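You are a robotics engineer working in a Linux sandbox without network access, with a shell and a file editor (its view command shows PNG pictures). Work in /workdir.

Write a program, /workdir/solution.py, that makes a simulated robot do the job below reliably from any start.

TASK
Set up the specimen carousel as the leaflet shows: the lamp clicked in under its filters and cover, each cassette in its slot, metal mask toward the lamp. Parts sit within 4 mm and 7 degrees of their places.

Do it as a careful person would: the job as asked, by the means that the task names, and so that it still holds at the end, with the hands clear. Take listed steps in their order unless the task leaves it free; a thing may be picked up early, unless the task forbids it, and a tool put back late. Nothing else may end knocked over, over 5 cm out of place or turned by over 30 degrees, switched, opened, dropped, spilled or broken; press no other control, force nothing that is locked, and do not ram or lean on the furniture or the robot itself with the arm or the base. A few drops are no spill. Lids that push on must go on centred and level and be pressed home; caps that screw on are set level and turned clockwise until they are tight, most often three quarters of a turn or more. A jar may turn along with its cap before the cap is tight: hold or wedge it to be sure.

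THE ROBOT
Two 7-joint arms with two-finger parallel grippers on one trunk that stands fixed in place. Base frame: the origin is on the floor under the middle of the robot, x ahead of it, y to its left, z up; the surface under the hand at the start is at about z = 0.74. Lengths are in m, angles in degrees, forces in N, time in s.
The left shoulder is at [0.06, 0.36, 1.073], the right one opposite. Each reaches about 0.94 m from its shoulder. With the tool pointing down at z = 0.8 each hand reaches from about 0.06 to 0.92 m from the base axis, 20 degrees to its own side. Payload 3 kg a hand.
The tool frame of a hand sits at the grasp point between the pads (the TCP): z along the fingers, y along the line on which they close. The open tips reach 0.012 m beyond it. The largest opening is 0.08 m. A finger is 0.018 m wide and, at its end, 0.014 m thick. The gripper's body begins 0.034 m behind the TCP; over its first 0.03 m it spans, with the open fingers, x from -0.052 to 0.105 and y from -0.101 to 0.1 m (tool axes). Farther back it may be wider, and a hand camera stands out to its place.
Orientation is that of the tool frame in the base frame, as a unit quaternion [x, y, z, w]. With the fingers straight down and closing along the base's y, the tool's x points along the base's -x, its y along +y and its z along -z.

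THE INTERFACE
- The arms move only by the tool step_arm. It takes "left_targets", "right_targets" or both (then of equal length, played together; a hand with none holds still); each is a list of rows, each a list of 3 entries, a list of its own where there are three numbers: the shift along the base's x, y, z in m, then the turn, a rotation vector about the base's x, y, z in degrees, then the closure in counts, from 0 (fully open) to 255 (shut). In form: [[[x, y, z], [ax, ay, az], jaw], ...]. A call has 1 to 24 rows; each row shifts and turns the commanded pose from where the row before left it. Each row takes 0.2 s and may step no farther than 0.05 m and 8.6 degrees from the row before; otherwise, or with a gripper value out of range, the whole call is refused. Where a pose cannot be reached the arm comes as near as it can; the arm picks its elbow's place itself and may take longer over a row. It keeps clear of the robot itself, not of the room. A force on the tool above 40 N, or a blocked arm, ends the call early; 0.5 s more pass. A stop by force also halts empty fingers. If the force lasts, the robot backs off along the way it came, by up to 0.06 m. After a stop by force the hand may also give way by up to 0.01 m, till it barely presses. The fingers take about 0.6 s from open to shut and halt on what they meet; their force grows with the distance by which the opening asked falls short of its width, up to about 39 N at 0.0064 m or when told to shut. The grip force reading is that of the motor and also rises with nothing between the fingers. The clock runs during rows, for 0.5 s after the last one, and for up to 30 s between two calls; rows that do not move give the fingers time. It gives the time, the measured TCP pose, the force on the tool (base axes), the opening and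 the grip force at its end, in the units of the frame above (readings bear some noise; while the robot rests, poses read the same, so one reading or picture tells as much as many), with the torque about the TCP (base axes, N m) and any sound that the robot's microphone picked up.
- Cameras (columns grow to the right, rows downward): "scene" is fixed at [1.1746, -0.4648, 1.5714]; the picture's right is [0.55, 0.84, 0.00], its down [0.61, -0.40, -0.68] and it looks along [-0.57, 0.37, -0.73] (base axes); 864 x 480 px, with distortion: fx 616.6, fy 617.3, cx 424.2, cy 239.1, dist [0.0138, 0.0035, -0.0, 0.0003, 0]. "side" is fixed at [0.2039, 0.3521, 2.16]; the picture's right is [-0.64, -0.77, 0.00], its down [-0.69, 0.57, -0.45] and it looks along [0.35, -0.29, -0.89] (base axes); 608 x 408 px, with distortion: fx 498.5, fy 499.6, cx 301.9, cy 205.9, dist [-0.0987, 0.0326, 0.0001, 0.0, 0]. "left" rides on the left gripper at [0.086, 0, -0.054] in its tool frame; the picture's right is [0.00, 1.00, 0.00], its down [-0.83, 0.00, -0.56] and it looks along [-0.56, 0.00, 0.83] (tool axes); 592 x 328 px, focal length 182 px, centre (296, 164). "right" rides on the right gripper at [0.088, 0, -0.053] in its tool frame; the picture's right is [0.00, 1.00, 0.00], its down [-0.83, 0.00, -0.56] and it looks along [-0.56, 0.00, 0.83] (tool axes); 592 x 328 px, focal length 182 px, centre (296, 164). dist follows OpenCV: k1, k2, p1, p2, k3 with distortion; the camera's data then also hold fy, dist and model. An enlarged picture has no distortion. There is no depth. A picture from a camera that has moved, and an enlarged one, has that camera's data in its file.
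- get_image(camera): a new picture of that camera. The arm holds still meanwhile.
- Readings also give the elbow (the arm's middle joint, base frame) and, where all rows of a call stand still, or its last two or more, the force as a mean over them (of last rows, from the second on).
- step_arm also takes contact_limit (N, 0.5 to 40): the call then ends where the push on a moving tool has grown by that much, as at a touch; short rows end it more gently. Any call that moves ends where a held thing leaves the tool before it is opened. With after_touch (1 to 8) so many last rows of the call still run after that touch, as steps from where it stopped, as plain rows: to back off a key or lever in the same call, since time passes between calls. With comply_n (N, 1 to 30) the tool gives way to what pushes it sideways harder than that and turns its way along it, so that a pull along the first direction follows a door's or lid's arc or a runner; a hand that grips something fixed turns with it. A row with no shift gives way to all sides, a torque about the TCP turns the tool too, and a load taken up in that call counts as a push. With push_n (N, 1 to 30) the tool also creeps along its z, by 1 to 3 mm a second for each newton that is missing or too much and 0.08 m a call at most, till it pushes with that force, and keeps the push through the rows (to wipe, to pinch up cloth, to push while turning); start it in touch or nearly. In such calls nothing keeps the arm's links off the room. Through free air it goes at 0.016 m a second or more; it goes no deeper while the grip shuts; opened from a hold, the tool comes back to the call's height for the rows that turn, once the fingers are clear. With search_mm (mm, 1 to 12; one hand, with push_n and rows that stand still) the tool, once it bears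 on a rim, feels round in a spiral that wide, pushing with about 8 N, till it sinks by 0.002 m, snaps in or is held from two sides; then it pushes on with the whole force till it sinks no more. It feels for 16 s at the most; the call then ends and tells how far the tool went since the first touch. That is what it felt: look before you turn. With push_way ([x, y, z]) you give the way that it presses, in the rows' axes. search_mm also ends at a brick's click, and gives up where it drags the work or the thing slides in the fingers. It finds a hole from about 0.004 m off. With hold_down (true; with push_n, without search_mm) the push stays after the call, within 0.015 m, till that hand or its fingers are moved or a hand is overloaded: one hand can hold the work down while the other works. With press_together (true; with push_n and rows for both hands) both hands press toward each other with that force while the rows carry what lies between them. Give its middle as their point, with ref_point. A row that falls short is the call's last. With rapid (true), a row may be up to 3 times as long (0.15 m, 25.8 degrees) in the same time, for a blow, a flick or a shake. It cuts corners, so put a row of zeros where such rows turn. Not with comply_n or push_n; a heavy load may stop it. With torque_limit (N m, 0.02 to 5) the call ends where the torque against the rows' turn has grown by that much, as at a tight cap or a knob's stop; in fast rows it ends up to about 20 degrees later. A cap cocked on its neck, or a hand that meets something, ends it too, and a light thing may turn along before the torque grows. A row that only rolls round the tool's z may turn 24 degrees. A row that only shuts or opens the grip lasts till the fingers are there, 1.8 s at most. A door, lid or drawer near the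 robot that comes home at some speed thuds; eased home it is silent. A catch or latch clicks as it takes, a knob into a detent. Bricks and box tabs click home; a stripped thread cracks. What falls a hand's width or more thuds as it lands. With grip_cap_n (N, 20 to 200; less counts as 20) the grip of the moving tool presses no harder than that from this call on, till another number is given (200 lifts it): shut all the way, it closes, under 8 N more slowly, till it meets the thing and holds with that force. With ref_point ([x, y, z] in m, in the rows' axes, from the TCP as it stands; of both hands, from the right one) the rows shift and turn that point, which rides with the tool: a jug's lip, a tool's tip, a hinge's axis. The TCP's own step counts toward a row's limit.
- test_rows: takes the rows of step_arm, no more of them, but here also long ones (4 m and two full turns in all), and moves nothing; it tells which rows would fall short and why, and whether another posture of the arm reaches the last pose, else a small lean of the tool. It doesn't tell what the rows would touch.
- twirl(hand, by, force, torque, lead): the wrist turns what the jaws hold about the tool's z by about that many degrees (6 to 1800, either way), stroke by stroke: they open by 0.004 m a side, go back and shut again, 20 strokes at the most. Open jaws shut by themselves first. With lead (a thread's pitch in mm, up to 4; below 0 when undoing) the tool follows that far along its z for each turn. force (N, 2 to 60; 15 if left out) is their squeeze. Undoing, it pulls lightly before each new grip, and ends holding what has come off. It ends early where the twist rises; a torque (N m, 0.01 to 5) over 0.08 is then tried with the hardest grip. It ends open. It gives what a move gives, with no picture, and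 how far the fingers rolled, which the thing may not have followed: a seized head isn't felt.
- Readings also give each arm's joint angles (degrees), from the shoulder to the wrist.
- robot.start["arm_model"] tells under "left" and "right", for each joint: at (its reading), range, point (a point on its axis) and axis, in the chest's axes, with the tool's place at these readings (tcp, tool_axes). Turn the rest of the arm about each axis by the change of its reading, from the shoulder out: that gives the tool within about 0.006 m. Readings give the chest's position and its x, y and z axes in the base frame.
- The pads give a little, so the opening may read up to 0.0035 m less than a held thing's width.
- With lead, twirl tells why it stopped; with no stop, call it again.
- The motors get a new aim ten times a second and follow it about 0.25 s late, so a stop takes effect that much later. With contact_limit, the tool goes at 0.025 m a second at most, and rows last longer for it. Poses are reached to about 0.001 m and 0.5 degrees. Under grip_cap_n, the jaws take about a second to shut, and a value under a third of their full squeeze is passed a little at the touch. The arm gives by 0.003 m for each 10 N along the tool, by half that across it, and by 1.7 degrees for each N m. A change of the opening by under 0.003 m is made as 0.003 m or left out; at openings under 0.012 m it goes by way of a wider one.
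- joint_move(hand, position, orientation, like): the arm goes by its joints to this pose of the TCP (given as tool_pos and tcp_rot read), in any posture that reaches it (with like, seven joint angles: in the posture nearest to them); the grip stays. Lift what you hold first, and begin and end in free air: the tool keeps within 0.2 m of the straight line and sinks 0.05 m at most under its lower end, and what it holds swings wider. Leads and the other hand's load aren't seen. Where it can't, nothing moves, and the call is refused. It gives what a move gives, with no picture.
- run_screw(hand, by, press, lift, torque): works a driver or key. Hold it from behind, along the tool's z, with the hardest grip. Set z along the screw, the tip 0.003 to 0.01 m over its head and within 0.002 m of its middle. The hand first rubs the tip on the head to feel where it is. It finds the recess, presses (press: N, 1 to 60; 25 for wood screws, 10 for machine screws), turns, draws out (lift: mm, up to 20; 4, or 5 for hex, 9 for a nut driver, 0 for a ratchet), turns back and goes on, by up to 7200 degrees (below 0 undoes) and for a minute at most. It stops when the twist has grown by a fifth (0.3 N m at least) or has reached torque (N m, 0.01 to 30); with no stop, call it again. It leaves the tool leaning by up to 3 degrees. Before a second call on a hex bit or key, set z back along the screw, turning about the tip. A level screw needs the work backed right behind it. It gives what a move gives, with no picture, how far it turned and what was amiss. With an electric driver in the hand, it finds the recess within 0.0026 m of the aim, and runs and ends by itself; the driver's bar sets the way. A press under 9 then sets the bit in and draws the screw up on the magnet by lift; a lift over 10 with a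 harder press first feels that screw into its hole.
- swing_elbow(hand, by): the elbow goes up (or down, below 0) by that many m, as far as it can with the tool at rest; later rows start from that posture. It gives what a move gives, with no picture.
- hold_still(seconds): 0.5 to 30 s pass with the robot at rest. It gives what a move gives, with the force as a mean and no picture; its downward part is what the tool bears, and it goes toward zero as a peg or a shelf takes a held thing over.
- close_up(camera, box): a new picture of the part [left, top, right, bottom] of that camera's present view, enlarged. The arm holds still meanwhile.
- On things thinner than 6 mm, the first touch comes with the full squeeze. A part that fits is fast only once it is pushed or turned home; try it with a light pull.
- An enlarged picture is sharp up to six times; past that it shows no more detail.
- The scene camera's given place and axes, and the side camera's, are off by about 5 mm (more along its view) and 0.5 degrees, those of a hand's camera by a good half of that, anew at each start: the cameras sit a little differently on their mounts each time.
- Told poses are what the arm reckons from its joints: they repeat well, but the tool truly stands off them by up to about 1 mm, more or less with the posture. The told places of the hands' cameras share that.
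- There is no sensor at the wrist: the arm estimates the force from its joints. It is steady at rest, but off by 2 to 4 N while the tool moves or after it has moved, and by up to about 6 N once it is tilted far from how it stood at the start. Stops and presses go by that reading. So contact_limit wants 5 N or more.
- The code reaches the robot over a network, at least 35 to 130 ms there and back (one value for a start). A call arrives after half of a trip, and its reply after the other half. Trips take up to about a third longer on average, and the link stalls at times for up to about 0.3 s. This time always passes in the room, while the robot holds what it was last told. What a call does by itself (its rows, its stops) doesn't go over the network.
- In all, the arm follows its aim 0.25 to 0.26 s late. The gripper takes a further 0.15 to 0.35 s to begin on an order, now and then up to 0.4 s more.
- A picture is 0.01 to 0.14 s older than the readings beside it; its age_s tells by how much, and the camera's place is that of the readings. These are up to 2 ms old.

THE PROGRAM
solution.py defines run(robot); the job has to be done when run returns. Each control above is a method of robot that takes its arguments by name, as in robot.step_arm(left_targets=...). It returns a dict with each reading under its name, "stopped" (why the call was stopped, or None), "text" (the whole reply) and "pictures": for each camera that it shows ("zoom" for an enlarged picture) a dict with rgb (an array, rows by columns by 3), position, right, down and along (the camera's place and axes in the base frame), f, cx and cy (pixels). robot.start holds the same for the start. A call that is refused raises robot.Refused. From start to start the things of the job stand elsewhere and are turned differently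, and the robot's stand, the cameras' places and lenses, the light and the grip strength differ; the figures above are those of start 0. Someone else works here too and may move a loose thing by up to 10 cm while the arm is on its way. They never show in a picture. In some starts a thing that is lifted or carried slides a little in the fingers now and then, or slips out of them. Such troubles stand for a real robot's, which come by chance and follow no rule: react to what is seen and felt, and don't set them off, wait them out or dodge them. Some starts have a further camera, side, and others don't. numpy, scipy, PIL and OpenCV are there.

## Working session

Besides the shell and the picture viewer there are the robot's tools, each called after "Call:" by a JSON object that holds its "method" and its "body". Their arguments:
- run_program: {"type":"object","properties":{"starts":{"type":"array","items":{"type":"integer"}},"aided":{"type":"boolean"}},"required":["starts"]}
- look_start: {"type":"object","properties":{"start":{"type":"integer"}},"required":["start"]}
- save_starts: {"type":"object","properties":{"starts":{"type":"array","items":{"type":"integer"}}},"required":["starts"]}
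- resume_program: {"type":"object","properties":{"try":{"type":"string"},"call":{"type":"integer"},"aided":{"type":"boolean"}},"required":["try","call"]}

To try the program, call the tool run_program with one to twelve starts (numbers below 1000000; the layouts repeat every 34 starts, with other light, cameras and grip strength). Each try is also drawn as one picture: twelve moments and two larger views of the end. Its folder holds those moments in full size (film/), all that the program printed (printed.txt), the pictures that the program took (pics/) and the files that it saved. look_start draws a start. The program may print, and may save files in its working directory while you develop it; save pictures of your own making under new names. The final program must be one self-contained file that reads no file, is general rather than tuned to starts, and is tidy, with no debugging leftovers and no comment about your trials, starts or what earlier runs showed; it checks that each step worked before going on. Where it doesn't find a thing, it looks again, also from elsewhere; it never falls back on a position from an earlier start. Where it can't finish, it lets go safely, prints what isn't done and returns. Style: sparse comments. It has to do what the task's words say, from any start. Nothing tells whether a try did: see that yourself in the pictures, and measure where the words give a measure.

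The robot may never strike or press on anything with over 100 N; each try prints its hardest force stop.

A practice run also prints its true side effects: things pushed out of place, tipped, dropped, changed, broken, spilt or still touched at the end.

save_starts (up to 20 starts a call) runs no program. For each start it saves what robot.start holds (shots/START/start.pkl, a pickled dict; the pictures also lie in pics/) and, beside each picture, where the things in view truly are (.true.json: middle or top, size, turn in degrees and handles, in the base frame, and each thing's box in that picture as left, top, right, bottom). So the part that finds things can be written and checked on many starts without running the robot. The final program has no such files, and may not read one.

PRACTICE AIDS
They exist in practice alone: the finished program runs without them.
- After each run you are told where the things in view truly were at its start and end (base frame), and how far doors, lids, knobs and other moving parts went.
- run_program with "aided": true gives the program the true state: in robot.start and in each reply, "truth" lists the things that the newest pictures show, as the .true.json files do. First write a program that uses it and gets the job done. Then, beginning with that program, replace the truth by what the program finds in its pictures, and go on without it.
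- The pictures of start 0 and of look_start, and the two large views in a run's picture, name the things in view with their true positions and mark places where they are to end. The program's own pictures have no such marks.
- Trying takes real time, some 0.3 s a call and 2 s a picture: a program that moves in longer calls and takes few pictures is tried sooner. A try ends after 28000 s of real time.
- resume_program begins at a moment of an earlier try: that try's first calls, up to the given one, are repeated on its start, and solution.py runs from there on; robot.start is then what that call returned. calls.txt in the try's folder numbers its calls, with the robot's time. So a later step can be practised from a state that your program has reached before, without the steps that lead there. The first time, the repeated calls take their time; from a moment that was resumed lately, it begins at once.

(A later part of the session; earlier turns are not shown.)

```bash
cd /workdir && cat build.py ed.py && wc -l src/*.py && cat src/a_geometry.py src/b_arm.py
```

```text
import glob,sys
def source():
    return "\n\n".join(open(f).read().rstrip("\n")+"\n" for f in sorted(glob.glob('/workdir/src/*.py')))
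if __name__=='__main__':
    s=source(); open('/workdir/lib.py','w').write(s)
    if 'final' in sys.argv: open('/workdir/solution.py','w').write(s)
    print(len(s.split('\n')),'lines')
def sub(p,a,b):
    p='/workdir/src/'+p; s=open(p).read(); assert s.count(a)>=1,(p,a[:60]); open(p,'w').write(s.replace(a,b))
def between(p,a,b,new):
    p='/workdir/src/'+p; s=open(p).read(); i=s.index(a); j=s.index(b,i) if b else len(s); open(p,'w').write(s[:i]+new+s[j:])
  145 src/a_geometry.py
  229 src/b_arm.py
  235 src/c_shapes.py
  122 src/d_camera.py
  234 src/e_vision.py
  965 total
"""Sets up the light-fastness carousel as its leaflet shows.

Every thing is a small solid model that is fitted to enlarged pictures of the hand cameras. One hand picks a
lying cassette and passes it to the other, which holds it by its tab and lines it up with its slot by sight.
"""
import heapq
import itertools

import cv2
import numpy as np
from scipy.spatial.transform import Rotation

MM = 0.001
TABLE = 0.74
X, Y, Z = np.eye(3)
CUBE = np.array(list(itertools.product((-1, 1), repeat=3)))
RANDOM = np.random.default_rng(1)


class Trouble(Exception):
    """A step didn't work; the caller looks again and retries."""


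# ---------------------------------------------------------------- poses and boxes

def unit(v):
    return v / (np.linalg.norm(v, axis=-1, keepdims=True) + 1e-12)


def size(v):
    return np.linalg.norm(v, axis=-1)


def pose(place=(0, 0, 0), axes=np.eye(3)):
    place, axes = np.asarray(place, float), np.asarray(axes, float)
    T = np.zeros(np.broadcast_shapes(place.shape[:-1], axes.shape[:-2]) + (4, 4))
    T[..., :3, :3], T[..., :3, 3], T[..., 3, 3] = axes, place, 1
    return T


def spin(vector):
    vector = np.asarray(vector, float)
    return Rotation.from_rotvec(vector.reshape(-1, 3)).as_matrix().reshape(vector.shape + (3,))


def turn(axis, degrees):
    return pose(axes=spin(np.radians(degrees)[..., None] * axis))


def twist(v):
    return pose(v[..., :3], spin(v[..., 3:]))


def untwist(T):
    return np.r_[T[:3, 3], Rotation.from_matrix(T[:3, :3]).as_rotvec()]


def inverse(T):
    back = np.swapaxes(T[..., :3, :3], -1, -2)
    return pose(-(back @ T[..., :3, 3:])[..., 0], back)


def apply(T, points):
    return np.asarray(points) @ np.swapaxes(T[..., :3, :3], -1, -2) + (T[..., None, :3, 3] if T.ndim > 2 else T[:3, 3])


def aligned(z, x):
    """Axes with the given z, and with x as near to the given one as can be."""
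    z = unit(np.asarray(z, float))
    y = unit(np.cross(z, x))
    return np.stack(np.broadcast_arrays(np.cross(y, z), y, z), -1)


def angle(a, b):
    return np.degrees(np.arccos(np.clip((unit(a) * unit(b)).sum(-1), -1, 1)))


def apart(A, B, at=(0, 0, 0)):
    """How far a point (m) and the axes (degrees) of two poses differ."""
    return size(apply(A, at) - apply(B, at)), np.degrees(size(untwist(inverse(A) @ B)[3:]))


def heading(degrees):
    a = np.radians(degrees)
    return np.stack([np.cos(a), np.sin(a), 0 * a], -1)


def azimuth(v):
    return np.degrees(np.arctan2(v[..., 1], v[..., 0]))


def box(x, y, z):
    """A box from its ranges in mm (a number stands for +/-), as the map of the cube [-1, 1] onto it."""
    low, high = np.array([(-r, r) if np.isscalar(r) else r for r in (x, y, z)]).T * MM
    return pose((low + high) / 2, np.diag(high - low) / 2)[None]


def drum(radius, z, sides=4):
    return turn(Z, np.arange(sides) * 180 / sides) @ box(radius, radius * np.tan(np.pi / 2 / sides), z)


def join(*groups):
    return np.concatenate([np.reshape(g, (-1, 4, 4)) for g in groups] + [np.zeros((0, 4, 4))])


def gaps(A, B):
    """Separating-axis distance of the boxes A[i] and B[i]; below zero they overlap."""
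    ha, hb = np.linalg.norm(A[:, :3, :3], axis=1), np.linalg.norm(B[:, :3, :3], axis=1)
    back = np.swapaxes(A[:, :3, :3] / ha[:, None], 1, 2)
    R = back @ (B[:, :3, :3] / hb[:, None])
    t = (back @ (B - A)[:, :3, 3:])[..., 0]
    C = np.abs(R)
    faces = np.maximum(np.abs(t) - ha - (C * hb[:, None]).sum(2),
                       np.abs((R * t[..., None]).sum(1)) - hb - (C * ha[..., None]).sum(1))
    i, j = [1, 2, 0], [2, 0, 1]
    edges = (np.abs(t[:, j, None] * R[:, i] - t[:, i, None] * R[:, j]) - ha[:, i, None] * C[:, j]
             - ha[:, j, None] * C[:, i] - hb[:, None, i] * C[:, :, j] - hb[:, None, j] * C[:, :, i])
    edges = np.where(C < 0.998, edges / np.sqrt(np.maximum(1 - R * R, 1e-3)), -1)
    return np.maximum(faces.max(1), edges.max((1, 2)))


def clearance(movers, fixed, enough=0.03):
    """For each set of boxes in movers (n, k, 4, 4): its least distance from the fixed boxes."""
    least = np.full(len(movers), enough)
    span = np.abs(movers[..., :3, :3]).sum(-1) + enough
    middle = movers[..., :3, 3]
    for other in fixed:
        n, k = np.nonzero((np.abs(middle - other[:3, 3]) < span + np.abs(other[:3, :3]).sum(-1)).all(-1))
        if len(n):
            np.minimum.at(least, n, gaps(movers[n, k], other[None].repeat(len(n), 0)))
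    return least


def hidden(eye, points, boxes, slack=0.7 * MM):
    """Which points have a box between them and the eye."""
    if not len(boxes) or not len(points):
        return np.zeros(len(points), bool)
    back = np.linalg.inv(boxes)
    start = apply(back, eye[None])
    way = apply(back, points) - start
    way = np.where(np.abs(way) < 1e-9, 1e-9, way)
    a, b = (-1 - start) / way, (1 - start) / way
    enter, leave = np.minimum(a, b).max(2), np.maximum(a, b).min(2)
    length = size(points - eye)
    return ((enter > 0) & ((np.minimum(leave, 1) - enter) * length > slack)).any(0)


# ---------------------------------------------------------------- the arms

FULL_OPENING = 0.08
TIP = 12 * MM
PALM = join(box(20, 103, (-100, -34)), box((-52, -28), 16, (-88, -44)), box((71, 110), 13, (-88, -49)),
            box((25, 85), 6, (-98, -70)))
WRIST = join(box(50, 50, (-275, -100)), turn(Z, 45) @ box(95, 45, (-150, -100)))
TABLE_TOP = box((100, 1400), 1200, (0, 1000 * TABLE))


def fingers(opening):
    y = opening / 2 / MM
    one = join(box(9, (y, y + 14.5), (-5, 12)), box(10, (y + 9, y + 21), (-14, -5)),
               box(10.5, (y + 13, y + 27), (-34, -14)))
    return join(one, turn(Z, 180) @ one)


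def hand_boxes(opening):
    return join(fingers(opening), PALM)


class Chain:
    """Kinematics of one arm."""

    def __init__(self, model, chest):
        self.zero = np.radians(model["at"])
        self.low, self.high = np.radians(np.array(model["range"]) + [6, -6]).T
        self.low[3] = np.radians(38)
        self.points = apply(chest, model["point"])
        self.axes = unit(np.array(model["axis"]) @ chest[:3, :3].T)
        self.tool = chest @ pose(model["tcp"], aligned(model["tool_axes"][2], model["tool_axes"][0]))
        self.skew = np.array([np.cross(np.eye(3), a) for a in self.axes])

    def forward(self, q):
        """Tool poses, and the points and axes of the joints, for postures q (n, 7)."""
        R, shift = np.eye(3)[None], np.zeros((1, 3))
        points, axes = np.empty((2, len(q), 7, 3))
        for j, K in enumerate(self.skew):
            points[:, j], axes[:, j] = R @ self.points[j] + shift, R @ self.axes[j]
            a = (q[:, j] - self.zero[j])[:, None, None]
            R = R @ (np.eye(3) + np.sin(a) * K + (1 - np.cos(a)) * (K @ K))
            shift = points[:, j] - R @ self.points[j]
        return pose(shift, R) @ self.tool, points, axes

    def solve(self, goals, near=None):
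        """Postures for the tool poses, and which of them reach. With near, they follow on from those."""
        if near is None:
            q = np.radians([0., 10, 0, 115, 0, 55, 0])[None].repeat(len(goals), 0)
            q[:, 0] = np.radians(azimuth(goals[:, :3, 3] - 0.2 * goals[:, :3, 2] - self.points[0])) * self.axes[0, 2]
        else:
            q = np.array(np.broadcast_to(near, (len(goals), 7)))
        free = np.ones_like(q)
        middle = (self.low[6] + self.high[6]) / 2
        for step in range(0 if near is None else 22, 40):
            tool, points, axes = self.forward(q)
            D = goals[:, :3, :3] @ np.swapaxes(tool[:, :3, :3], 1, 2)
            axis = (D - np.swapaxes(D, 1, 2))[:, [2, 0, 1], [1, 2, 0]]
            swing = unit(axis) * np.arctan2(size(axis), np.trace(D, axis1=1, axis2=2) - 1)[:, None]
            error = np.c_[goals[:, :3, 3] - tool[:, :3, 3], 0.3 * swing]
            if step == 0:
                q[:, 6] = (swing * axes[:, 6]).sum(1)
                continue
            J = np.concatenate([np.cross(axes, tool[:, None, :3, 3] - points), 0.3 * axes], 2)
            Jw = J * free[..., None]
            pull = -q * [0, 0, 0.4, 0, 0.05, 0, 0] * free * (step < 22)
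            gain = np.linalg.solve(np.swapaxes(J, 1, 2) @ Jw + 2e-4 * np.eye(6),
                                   (error - (J * pull[..., None]).sum(1))[..., None])
            move = pull + (Jw @ gain)[..., 0]
            q = q + move / np.maximum(1, np.abs(move).max(1, keepdims=True) / 0.35)
            wrapped = (q[:, 6] - middle + np.pi) % (2 * np.pi) + middle - np.pi
            free = np.where((q < self.low) | (q > self.high), 0.01, 1.0)
            q = np.clip(q, self.low, self.high)
            if step < 14:
                q[:, 6], free[:, 6] = wrapped, 1
        return q, size(error) < 0.4 * MM

    def strain(self, q):
        """Grows as postures near the joints' limits, a straight elbow or an elbow swung far out."""
        room = np.degrees(np.minimum(q - self.low, self.high - q))
        return (np.maximum(0, 1 - room / 15) ** 2).sum(-1) + 0.5 * q[..., 2] ** 2

    def limbs(self, q):
        tool, points, axes = self.forward(q)

        def limb(a, b, across, half):
            axes_ = aligned(b - a, across)
            extent = np.stack(np.broadcast_arrays(*half, size(b - a) / 2 + 0.055), -1)
            return pose((a + b) / 2, axes_ * extent[:, None])[:, None]

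        return np.concatenate([tool[:, None] @ WRIST,
                               limb(points[:, 1], points[:, 3], axes[:, 3], (0.09, 0.07)),
                               limb(points[:, 3], points[:, 5], axes[:, 5], (0.09, 0.06)),
                               limb(points[:, 5], tool[:, :3, 3] - 0.207 * tool[:, :3, 2], axes[:, 5], (0.06, 0.06))],
                              1)


class Arm:
    """One arm with its gripper: readings, the commanded pose, and what it holds."""

    def __init__(self, robot, name):
        self.robot, self.name = robot, name
        self.side = 1 if name == "left" else -1
        start = robot.start
        x, _, z = start["chest axes"]
        self.chain = Chain(start["arm_model"][name], pose(start["chest position"], aligned(z, x)))
        self.rest = self.chain.solve(pose([[0.36, 0.5 * self.side, 1.16]], aligned(-Z, -X)))[0][0]
        self.jaw = 0
        self.held = self.grip = self.width = None
        self.read(start)
        self.aim = self.tool
        self.camera = Camera(robot, name, self)

    def read(self, reply):
        self.tool = pose(reply[self.name + "_tool_pos"], Rotation.from_quat(reply[self.name + "_tcp_rot"]).as_matrix())
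        self.q = np.radians(reply[self.name + "_joint angles"])
        self.opening = reply[self.name + "_opening"]
        self.force = np.array(reply[self.name + "_ft_force"])
        if self.held:
            self.held.pose = self.tool @ self.grip

    def boxes(self, q=None, load=True):
        """The boxes of the hand, its load and the arm, for each of the postures q."""
        q = self.q[None] if q is None else q
        rigid = hand_boxes(self.opening)
        if self.held and load:
            rigid = join(rigid, self.grip @ self.held.shape.boxes)
        return np.concatenate([self.chain.forward(q)[0][:, None] @ rigid, self.chain.limbs(q)], 1)

    def route(self, goal, fixed, margin=0.02):
        """Postures that lead to the goal by moves that are straight in the joints and stay clear; or None."""
        ends = np.array([self.q, goal])
        tools = self.chain.forward(ends)[0]
        lifts = [pose(Z * up + X * back) @ tools for up, back in ((0.06, 0), (0.12, -0.03), (0.22, -0.08))]
        above, reached = self.chain.solve(join(*lifts), np.tile(ends, (3, 1)))
        rests = self.rest[None].repeat(2, 0)
        rests[:, 6] = ends[:, 6]
        between = self.q + RANDOM.random((12, 7)) * (goal - self.q) - RANDOM.random((12, 1)) * [0, 0.5, 0, 0, 0, 0, 0]
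        nodes = np.concatenate([ends, above[reached], rests, between])
        room = np.minimum(margin, 0.7 * clearance(self.boxes(ends), fixed))

        def free(a, b):
            share = np.linspace(0, 1, int(np.abs(nodes[a] - nodes[b]).max() / 0.04) + 3)[:, None]
            q = nodes[a] + share * (nodes[b] - nodes[a])
            path = self.chain.forward(q)[0][:, :3, 3]
            bulge = size(path - path[0] - share * (path[-1] - path[0])).max()
            if bulge > 0.18 or path[:, 2].min() < path[[0, -1], 2].min() - 0.04:
                return False
            needed = np.minimum(margin, (room + 0.1 * size(path[:, None] - tools[:, :3, 3])).min(1))
            return (clearance(self.boxes(q), fixed) >= needed)[1:].all()

        def cost(a, b):
            return 0 if a == b else 0.7 + np.abs(nodes[a] - nodes[b]).max()

        queue, done = [(0, 0, [0])], set()
        while queue:
            _, spent, trail = heapq.heappop(queue)
            here = trail[-1]
            if here in done or (here and not free(trail[-2], here)):
                continue
            if here == 1:
                return nodes[trail[1:]]
            done.add(here)
            for k in set(range(len(nodes))) - done:
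                heapq.heappush(queue, (spent + cost(here, k) + cost(k, 1), spent + cost(here, k), trail + [k]))
        return None

    def play(self, rows, **options):
        try:
            reply = self.robot.step_arm(**{self.name + "_targets": rows}, **options)
        except self.robot.Refused as refusal:
            raise Trouble(f"{self.name} arm: {refusal}")
        self.read(reply)
        return reply

    def check_load(self):
        if self.held and abs(self.opening - self.width) > max(4 * MM, 0.3 * self.width):
            part, self.held = self.held, None
            part.sure = False
            raise Trouble(f"the {part.name} slipped out of the {self.name} hand")

    def line(self, goal, step=0.04, touch=None):
        """Moves the tool straight to a pose. With touch (N) it ends at a contact; the reply tells."""
        shift = goal[:3, 3] - self.aim[:3, 3]
        swing = Rotation.from_matrix(goal[:3, :3] @ self.aim[:3, :3].T).as_rotvec(degrees=True)
        count = int(max(size(shift) / step, size(swing) / 8)) + 1
        row = [(shift / count).tolist(), (swing / count).tolist(), self.jaw]
        start, options = self.aim, {"contact_limit": touch} if touch else {}
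        for done in range(0, count, 24):
            reply = self.play([row] * min(24, count - done), **options)
            if reply["stopped"]:
                break
        self.aim = goal
        if reply["stopped"] and touch:
            share = np.clip((self.tool - start)[:3, 3] @ shift / max(shift @ shift, 1e-9), 0, 1)
            self.aim = pose(start[:3, 3] + share * shift, spin(np.radians(swing) * share) @ start[:3, :3])
        gap, tilt = apart(self.aim, self.tool)
        astray = gap > (8 if touch else 3) * MM or tilt > 3
        if astray:
            self.aim = self.tool
        self.check_load()
        if not touch and (reply["stopped"] or gap > 8 * MM or tilt > 4):
            raise Trouble(f"the {self.name} arm was stopped: {reply['stopped'] or 'out of reach'}")
        return reply

    def swing_to(self, q):
        goal = self.chain.forward(q[None])[0][0]
        try:
            reply = self.robot.joint_move(hand=self.name, position=goal[:3, 3].tolist(), like=np.degrees(q).tolist(),
                                          orientation=Rotation.from_matrix(goal[:3, :3]).as_quat().tolist())
        except self.robot.Refused as refusal:
            raise Trouble(f"{self.name} arm: {refusal}")
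        self.read(reply)
        gap, tilt = apart(goal, self.tool)
        self.aim = goal if gap < 3 * MM and tilt < 2 else self.tool
        self.check_load()
        if reply["stopped"] or gap > 8 * MM or tilt > 4:
            raise Trouble(f"the {self.name} arm was stopped: {reply['stopped'] or 'out of reach'}")

    def set_jaws(self, opening):
        jaw = int(np.clip(round(255 * (1 - opening / FULL_OPENING)), 0, 255))
        if jaw != self.jaw or abs(self.opening - opening) > 3 * MM:
            self.jaw = jaw
            self.play([[[0, 0, 0], [0, 0, 0], jaw]])

    def release(self, opening):
        self.held = None
        self.set_jaws(opening)
```

```bash
cd /workdir && cat src/c_shapes.py src/d_camera.py
```

```text
# ---------------------------------------------------------------- colours and shapes

# hue (degrees), saturation and value of each paint, as corners of a trapezoid
ANY = (-2, -1, 400, 401)
PAINTS = {
    "red": ((340, 349, 368, 375), (0.35, 0.55, 2, 3), (0.15, 0.25, 2, 3)),
    "orange": ((8, 14, 32, 38), (0.35, 0.55, 2, 3), (0.3, 0.45, 2, 3)),
    "yellow": ((36, 42, 58, 70), (0.3, 0.5, 2, 3), (0.25, 0.4, 2, 3)),
    "green": ((85, 100, 145, 160), (0.15, 0.35, 2, 3), (0.1, 0.18, 2, 3)),
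    "teal": ((160, 172, 192, 202), (0.2, 0.4, 2, 3), (0.12, 0.22, 2, 3)),
    "blue": ((208, 217, 238, 248), (0.3, 0.48, 2, 3), (0.08, 0.16, 2, 3)),
    "purple": ((248, 260, 290, 305), (0.2, 0.4, 2, 3), (0.1, 0.18, 2, 3)),
    "pink": ((305, 318, 345, 353), (0.12, 0.24, 0.6, 0.72), (0.3, 0.45, 2, 3)),
    "black": (ANY, (-2, -1, 0.3, 0.5), (-2, -1, 0.3, 0.45)),
    "ink": (ANY, (-2, -1, 0.15, 0.3), (-2, -1, 0.45, 0.62)),
    "metal": (ANY, (-2, -1, 0.16, 0.4), (0.25, 0.45, 2, 3)),
    "white": (ANY, (-2, -1, 0.2, 0.45), (0.3, 0.5, 2, 3)),
    "amber": ((335, 378, 408, 425), (0.08, 0.3, 2, 3), (0.1, 0.2, 2, 3)),
    "sky": ((180, 192, 222, 240), (0.1, 0.25, 2, 3), (0.15, 0.3, 2, 3)),
}
PAINT = {name: k for k, name in enumerate(PAINTS)}


def paint_table():
    """How well each colour, at 6 bits a channel, matches each paint."""
    rgb = (np.indices((64, 64, 64)).reshape(3, 1, -1).T + 0.5) / 64
    hue, saturation, value = cv2.cvtColor(rgb.astype(np.float32), cv2.COLOR_RGB2HSV)[:, 0].T

    def band(x, corners):
        return np.interp(x, corners, [0, 1, 1, 0])

    return np.array([np.maximum(band(hue, h), band(hue + 360, h)) * band(saturation, s) * band(value, v)
                     for h, s, v in PAINTS.values()], np.float32)


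MATCH = paint_table()
ALIKE = MATCH @ MATCH.T > 0.1 * np.minimum.outer(MATCH.sum(1), MATCH.sum(1))


class Solid:
    """An upright prism of one paint: its boxes, and points along its edges with the two faces that meet there."""

    def __init__(self, paint, corners, z, boxes, spacing=3):
        self.paint, self.boxes = PAINT[paint], boxes
        corners = np.c_[corners, np.zeros(len(corners))]
        ends = np.roll(corners, -1, 0)
        normals = np.cross(unit(ends - corners), Z)
        rows = []

        def edge(a, b, first, second):
            count = max(1, int(size(b - a) / spacing))
            rows.extend([(a + (b - a) * (k + 0.5) / count) * MM, unit(b - a), first, second] for k in range(count))

        for k, (a, b) in enumerate(zip(corners, ends)):
            edge(a + z[1] * Z, b + z[1] * Z, Z, normals[k])
            edge(a + z[0] * Z, b + z[0] * Z, -Z, normals[k])
            if z[1] - z[0] > 2:
                edge(a + z[0] * Z, a + z[1] * Z, normals[k - 1], normals[k])
        self.edges = np.array(rows)
        self.crease = np.zeros(len(rows), bool)

    def moved(self, T):
        self.boxes = T @ self.boxes
        self.edges = self.edges @ T[:3, :3].T
        self.edges[:, 0] += T[:3, 3]
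        return self


def block(paint, x, y, z, **options):
    (x0, x1), (y0, y1) = [(-r, r) if np.isscalar(r) else r for r in (x, y)]
    return Solid(paint, [(x0, y0), (x1, y0), (x1, y1), (x0, y1)], z, box(x, y, z), **options)


def cylinder(paint, radius, z, **options):
    facets = int(np.clip(2 * radius, 24, 64))
    corners = radius * heading(np.arange(facets) * 360 / facets)[:, :2]
    return Solid(paint, corners, z, drum(radius * 0.93, z), **options)


def rim(paint, radius, z, up=1, outward=1):
    """The outer (or inner) edge of a round face that looks up (or down)."""
    face = cylinder(paint, radius, (z, z))
    face.edges = face.edges[face.edges[:, 2, 2] == up] * [[1], [1], [1], [outward]]
    face.crease, face.boxes = np.ones(len(face.edges), bool), join()
    return face


def spots(paint, normal, x, y, z, weight=1):
    """Points (mm) where a paint shows, on a face with that normal (zero: from all sides)."""
    points = np.array(list(itertools.product(*map(np.atleast_1d, (x, y, z)))), float) * MM
    return paint, points, np.broadcast_to(normal, points.shape), weight


def ring_spots(paint, radius, z, count=6, outward=0, up=0, arc=(0, 360), weight=1):
    ways = heading(np.arange(*arc, 360 / count))
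    points = np.concatenate([radius * ways + height * Z for height in np.atleast_1d(z)]) * MM
    return paint, points, np.tile(outward * ways + up * Z, (np.size(z), 1)), weight


def placed(T, group):
    paint, points, normals, weight = group
    return paint, apply(T, points), normals @ T[:3, :3].T, weight


class Shape:
    """Solids for the fine fit, and groups of spots for the search. The first group's paint gives it away."""

    def __init__(self, solids, groups, rests, height):
        self.boxes = join(*[s.boxes for s in solids])
        self.edges = np.concatenate([s.edges for s in solids])
        self.crease = np.concatenate([s.crease for s in solids])
        self.paints = np.concatenate([np.full(len(s.edges), s.paint) for s in solids])
        self.painted = [(s.paint, s.boxes) for s in solids]
        self.groups, self.rests, self.height = groups, rests, height * MM
        self.telling = [row for group in groups for row in group if row[0] == groups[0][0][0]]
        self.middle = Z * self.height / 2
        self.flips = pose(self.middle) @ turn(np.r_[[Z], np.eye(3)], np.array([0, 180, 180, 180])) @ pose(-self.middle)
        self.corners = apply(self.boxes, CUBE).reshape(-1, 3)
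        self.radius = size(self.corners - self.middle).max()


# ways to rest: share, tilt of the z axis, spread of that tilt (degrees), range of the middle's height (mm)
def cassette_shape(colour):
    solids = [block("metal", 3, 15, (0, 19)), block("metal", 3, 19, (19, 97)),
              block(colour, (3, 4), 17, (22, 96)), block(colour, (-4, -3), 17, (22, 96)),
              block("metal", (3, 5.5), 19, (46.5, 70.5)), block(colour, 6, 13, (96, 112))]
    back, front = -X, X
    groups = [[spots(colour, back, -4, (-13, 13), z), spots(colour, front, 4, (-13, 13), z)]
              for z in ((25, 34, 43), (74, 83, 92))]
    groups += [[spots("metal", back, -3, y, (25, 47, 69, 92)), spots("metal", front, 3, y, (26, 42, 75, 92))]
               for y in (-18, 18)]
    groups += [[spots(colour, back, -4, (-10, 10), (50, 67)), spots("metal", front, 5.5, (-10, 10), (50, 67))],
               [spots(colour, 0 * X, 0, (-9, 9), (100, 109))],
               [spots("metal", back, -3, (-11, 11), (3, 18)), spots("metal", front, 3, (-11, 11), (3, 18))]]
    if colour != "blue":
        groups += [[spots("no " + colour, side, 4 * side[0], y, z) for side in (back, front)
                    for y, z in (((-17, 17), 104), (0, (12, 118)))]]
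    return Shape(solids, groups, [(0.68, 90, 9, (6, 28)), (0.14, 0, 3, (58, 63)), (0.18, 60, 35, (15, 70))], 112)


def filter_shape(colour, radius, height):
    solids = [cylinder(colour, radius - 0.8, (7, height - 7)),
              cylinder("metal", radius, (0, 7)), cylinder("metal", radius, (height - 7, height))]
    solids += [rim("white", r, z, up, outward) for r, outward in ((radius, 1), (radius - 2.4, -1))
               for z, up in ((0, -1), (height, 1))]
    groups = [[ring_spots(colour, radius * 0.6, np.linspace(22, height - 22, 3), 4)],
              [ring_spots("no white", radius - 6, z, 6, up=up) for z, up in ((0, -1), (height, 1))],
              [ring_spots("no " + colour, radius + 4, (7, height), 6)] * (colour == "amber")
              + [ring_spots("metal", radius - 1.2, (7, height - 7), 8, outward=1)]]
    groups += [[ring_spots("white", radius - 1.2, z, 12, up=up, arc=(a, a + 120)) for z, up in ((0, -1), (height, 1))]
               + [ring_spots("metal", radius, (3.5, height - 3.5), 6, outward=1, arc=(a, a + 120), weight=0.2)]
               for a in (0, 120, 240)]
    return Shape(solids, groups, [(0.7, 0, 1, height / 2 + np.array([0, 6])), (0.1, 180, 1, (height / 2,) * 2),
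                                  (0.2, 90, 6, (radius, radius + 10))], height)


def lamp_shape():
    solids = [cylinder("white", 9, (0, 22)), cylinder("white", 7.5, (86, 92)), cylinder("white", 7.5, (76, 81)),
              rim("white", 7.5, 92)]
    groups = [[ring_spots("white", 4, 90, 6)], [ring_spots("white", 6, 21, 6)],
              [ring_spots("no white", 12, 92, 8)], [ring_spots("no white", 14, 18, 8)],
              [ring_spots("no white", 7.5, 83.5, 8, outward=1), ring_spots("no white", 9, (40, 60), 4, weight=0.3)]]
    shape = Shape(solids, groups, [(0.7, 0, 1, (50, 52)), (0.3, 90, 6, (9, 20))], 92)
    shape.boxes = join(shape.boxes, drum(5, (22, 76), 2))
    return shape


def cover_shape():
    solids = [cylinder("metal", 21.5, (0, 8)), cylinder("metal", 27, (8, 12)), cylinder("black", 11, (12, 28))]
    groups = [[ring_spots("black", 8, (20, 27), 6)]]
    groups += [[ring_spots("metal", r, 12, 9, up=1, arc=(a, a + 120)) for r in (17, 24)] for a in (0, 120, 240)]
    return Shape(solids, groups, [(0.8, 0, 3, (14, 20)), (0.2, 120, 40, (14, 28))], 28)


SLOT_RADIUS = 76
SLOTS = [turn(Z, 20 + 40 * k) @ pose((SLOT_RADIUS * MM, 0, 0)) for k in range(9)]


def carousel_shape():
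    solids = [block("black", 6.5, 19, (34, 50)).moved(T) for T in SLOTS]
    solids += [cylinder("metal", 93.5, (28, 34), spacing=8), cylinder("white", 12.5, (42, 58)),
               cylinder("metal", 20.7, (34, 42))]
    groups = [[spots("red", 0 * X, (87, 93), (-3, 3), 38)],
              [placed(T, spots("black", 0 * X, 0, (-14, 0, 14), 46)) for T in SLOTS],
              [ring_spots("metal", 50, 34, 9), ring_spots("metal", 79, 36, 9), ring_spots("metal", 11, 58, 4)]]
    shape = Shape(solids, groups, [(1, 0, 0, (29, 29))], 58)
    shape.boxes = join(shape.boxes, drum(75, (0, 28)))
    return shape


RACK_SLOTS = [pose((x * MM, y * MM, 0)) for x in (-75, 0, 75) for y in (-85, 0, 85)]


def rack_shape():
    solids = [block("blue", 120, 130, (0, 8), spacing=6)]
    solids += [block("blue", 19, 6.5, (19, 20)).moved(T) for T in RACK_SLOTS]
    sides = [[(x, y) for y in range(-110, 111, 44)] for x in (-114, 114)]
    sides += [[(x, y) for x in range(-100, 101, 40)] for y in (-124, 124)]
    groups = [[spots("blue", 0 * X, x, y, 5) for side in sides for x, y in side]]
    groups += [[spots("metal", 0 * X, x * 1.11, y * 1.1, 3) for x, y in side] for side in sides]
    shape = Shape(solids, groups, [(1, 0, 0, (10, 10))], 20)
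    rims = [turn(Z, a) @ box(x, (y - 3, y), (0, 9)) for a, x, y in ((0, 120, 130), (90, 130, 120), (180, 120, 130),
                                                                    (270, 130, 120))]
    shape.boxes = join(box(120, 130, (0, 5)), *rims, *[T @ box(19.5, 7, (5, 20)) for T in RACK_SLOTS])
    return shape


def leaflet_shape():
    board = pose((0, -96.5 * MM, 0)) @ turn(X, 60)
    plan, view = board @ pose((0.1, 0.047, 0)), board @ pose((-0.103, 0.045, 0))
    solids = [block("metal", 210, (0, 301), (-2, 0), spacing=12).moved(board),
              cylinder("ink", 33.5, (0, 0.2)).moved(plan)]
    groups = [[placed(plan, ring_spots("ink", 20, 0, 8, up=1))], [placed(view, ring_spots("ink", 22, 0, 8, up=1))],
              [placed(plan, ring_spots("no ink", 42, 0, 10, up=1))], [placed(view, ring_spots("no ink", 50, 0, 8, up=1))],
              [placed(board, spots("no ink", Z, (-185, -30, 25, 185), (20, 70), 0))],
              [placed(plan, ring_spots("metal", 8, 0, 4, up=1))]]
    shape = Shape(solids, groups, [(1, 0, 0, (132, 132))], 264)
    shape.painted = [(paint, solids[0].boxes) for paint in PAINT.values()]
    shape.boxes = join(board @ box(210, (0, 301), (-45, -1)), box(210, (-50, 98), (0, 60)),
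                       box(210, (5, 70), (0, 170)))
    return shape


class Part:
    def __init__(self, name, shape):
        self.name, self.shape = name, shape
        self.pose, self.sure, self.seated = None, False, False

    @property
    def middle(self):
        return apply(self.pose, self.shape.middle)

    @property
    def boxes(self):
        return join() if self.pose is None else self.pose @ self.shape.boxes
# ---------------------------------------------------------------- pictures

def picture_pose(picture):
    return pose(picture["position"], aligned(picture["along"], picture["right"]))


def colour_codes(rgb):
    level = np.minimum(rgb, 255).astype(np.int32) >> 2
    return level[..., 0] << 12 | level[..., 1] << 6 | level[..., 2]


class View:
    """A pinhole picture of things about `distance` away, with the boxes of the robot that stood in it."""

    def __init__(self, rgb, told, f, centre, camera, blockers, distance):
        self.rgb, self.told, self.f, self.centre = rgb, told, f, np.asarray(centre)
        self.camera, self.blockers = camera, blockers
        self.shrink = min(1, distance / f / (1.1 * MM))
        self.maps, self.codes = {}, None

    @property
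    def pose(self):
        return self.told @ self.camera.offset

    @property
    def eye(self):
        return self.pose[:3, 3]

    def project(self, points):
        local = (points - self.eye) @ self.pose[:3, :3]
        return self.centre + self.f * local[..., :2] / np.maximum(local[..., 2:], 1e-3)

    def holds(self, pixels, border=2):
        return ((pixels > border) & (pixels < np.array(self.rgb.shape[1::-1]) - 1 - border)).all(-1)

    def rays(self, pixels):
        return np.c_[(pixels - self.centre) / self.f, np.ones(len(pixels))] @ self.pose[:3, :3].T

    def colours(self, pixels):
        u, v = np.float32(pixels[..., 0]), np.float32(pixels[..., 1])
        return cv2.remap(self.rgb, u, v, cv2.INTER_LINEAR, borderMode=cv2.BORDER_REPLICATE) * self.camera.gain

    def paint_map(self, paint):
        """Where a paint shows, softened and at about a millimetre a pixel."""
        if self.codes is None:
            small = cv2.resize(self.rgb, None, fx=self.shrink, fy=self.shrink, interpolation=cv2.INTER_AREA)
            self.codes = colour_codes(small * np.float32(self.camera.gain))
        if paint.startswith("no "):
            return 255 - self.paint_map(paint[3:])
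        if paint not in self.maps:
            match = MATCH[PAINT[paint]][self.codes]
            if paint == "white":
                light = np.uint8((self.codes >> 12) * 4)
                proud = cv2.morphologyEx(light, cv2.MORPH_TOPHAT, np.ones((27, 27)))
                match = match * np.clip((proud - 14.0) / 22, 0, 1)
            if paint in ("metal", "white"):
                match = cv2.dilate(match, np.ones((3, 3)))
            self.maps[paint] = np.uint8(255 * cv2.GaussianBlur(match, (0, 0), 1.2))
        return self.maps[paint]

    def cover(self, boxes):
        """Which pixels of the paint maps these boxes take up."""
        mask = np.zeros(self.paint_map("metal").shape, np.uint8)
        for corners in apply(boxes, CUBE):
            if ((corners - self.eye) @ self.pose[:3, 2]).min() > 0.01:
                pixels = np.clip((self.project(corners) + 0.5) * self.shrink - 0.5, -2e4, 2e4)
                cv2.fillConvexPoly(mask, cv2.convexHull(np.int32(np.round(pixels))), 1)
        return mask > 0


class Camera:
    """A hand camera. Its told pose is put right by offset, and its colours by gain."""

    def __init__(self, robot, name, arm):
        self.robot, self.name, self.arm = robot, name, arm
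        first = robot.start["pictures"][name]
        self.mount = inverse(arm.tool) @ picture_pose(first)
        self.f, self.centre = first["f"], np.array([first["cx"], first["cy"]])
        self.extent = np.array(first["rgb"].shape[1::-1])
        self.offset, self.gain = np.eye(4), np.ones(3)

    def enlarge(self, corner, width):
        extent = np.round(self.extent * np.clip(width / self.extent[0], 1 / 6, 1))
        corner = np.clip(np.round(corner), 0, self.extent - extent)
        frame = [int(v) for v in (*corner, *(corner + extent))]
        return self.robot.close_up(camera=self.name, box=frame)["pictures"]["zoom"]

    def shoot(self, points, blockers):
        """An enlarged view that holds the points."""
        local = apply(inverse(self.arm.tool @ self.mount), points)
        pixels = np.clip(self.centre + self.f * local[:, :2] / np.maximum(local[:, 2:], 0.02), 0, self.extent)
        share = np.clip((np.ptp(pixels, axis=0) / self.extent).max() * 1.1 + 0.03, 1 / 6, 1)
        tile = self.enlarge((pixels.min(0) + pixels.max(0) - share * self.extent) / 2, share * self.extent[0])
        return View(tile["rgb"], picture_pose(tile), tile["f"], (tile["cx"] - 0.5, tile["cy"] - 0.5), self, blockers,
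                    local[:, 2].mean())

    def panorama(self, blockers, zoom=3):
        """The part of the picture that the hand leaves free, pieced together from enlarged ones."""
        step = self.extent // zoom - 2
        whole = self.robot.get_image(camera=self.name)["pictures"][self.name]["rgb"]
        f, centre = zoom * self.f, zoom * self.centre - 0.5
        tiles = []
        for row, column in itertools.product(range(2), range(3)):
            left, top = corner = step * (column, row)
            tile = self.enlarge(corner - 1, self.extent[0] / zoom)
            scale = f / tile["f"]
            shift = centre - scale * np.array([tile["cx"] - 0.5, tile["cy"] - 0.5]) - corner * zoom
            piece = cv2.warpAffine(tile["rgb"], np.c_[scale * np.eye(2), shift], (step * zoom).tolist(),
                                   flags=cv2.INTER_CUBIC, borderMode=cv2.BORDER_REPLICATE)
            exposure = whole[top:top + step[1], left:left + step[0]].mean((0, 1)) / piece.mean((0, 1))
            tiles.append(np.clip(piece * exposure, 0, 255).astype(np.uint8))
        rgb = np.vstack([np.hstack(tiles[:3]), np.hstack(tiles[3:])])
        return View(rgb, picture_pose(tile), f, centre, self, blockers, 0.42)

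    def balance(self, views):
        """Sets the gain so that the table is grey."""
        grid = np.array(list(itertools.product(np.arange(0.3, 0.9, 0.01), np.arange(-0.5, 0.5, 0.01), [TABLE])))
        self.gain = np.ones(3)
        seen = np.concatenate([v.colours(v.project(grid)[None])[0][v.holds(v.project(grid))] for v in views]) + 1
        tint = seen / seen.mean(1, keepdims=True)
        grey = np.median(tint[(np.ptp(tint, axis=1) < 0.4) & (seen.mean(1) > 70)], 0)
        self.gain = 1 / grey
```

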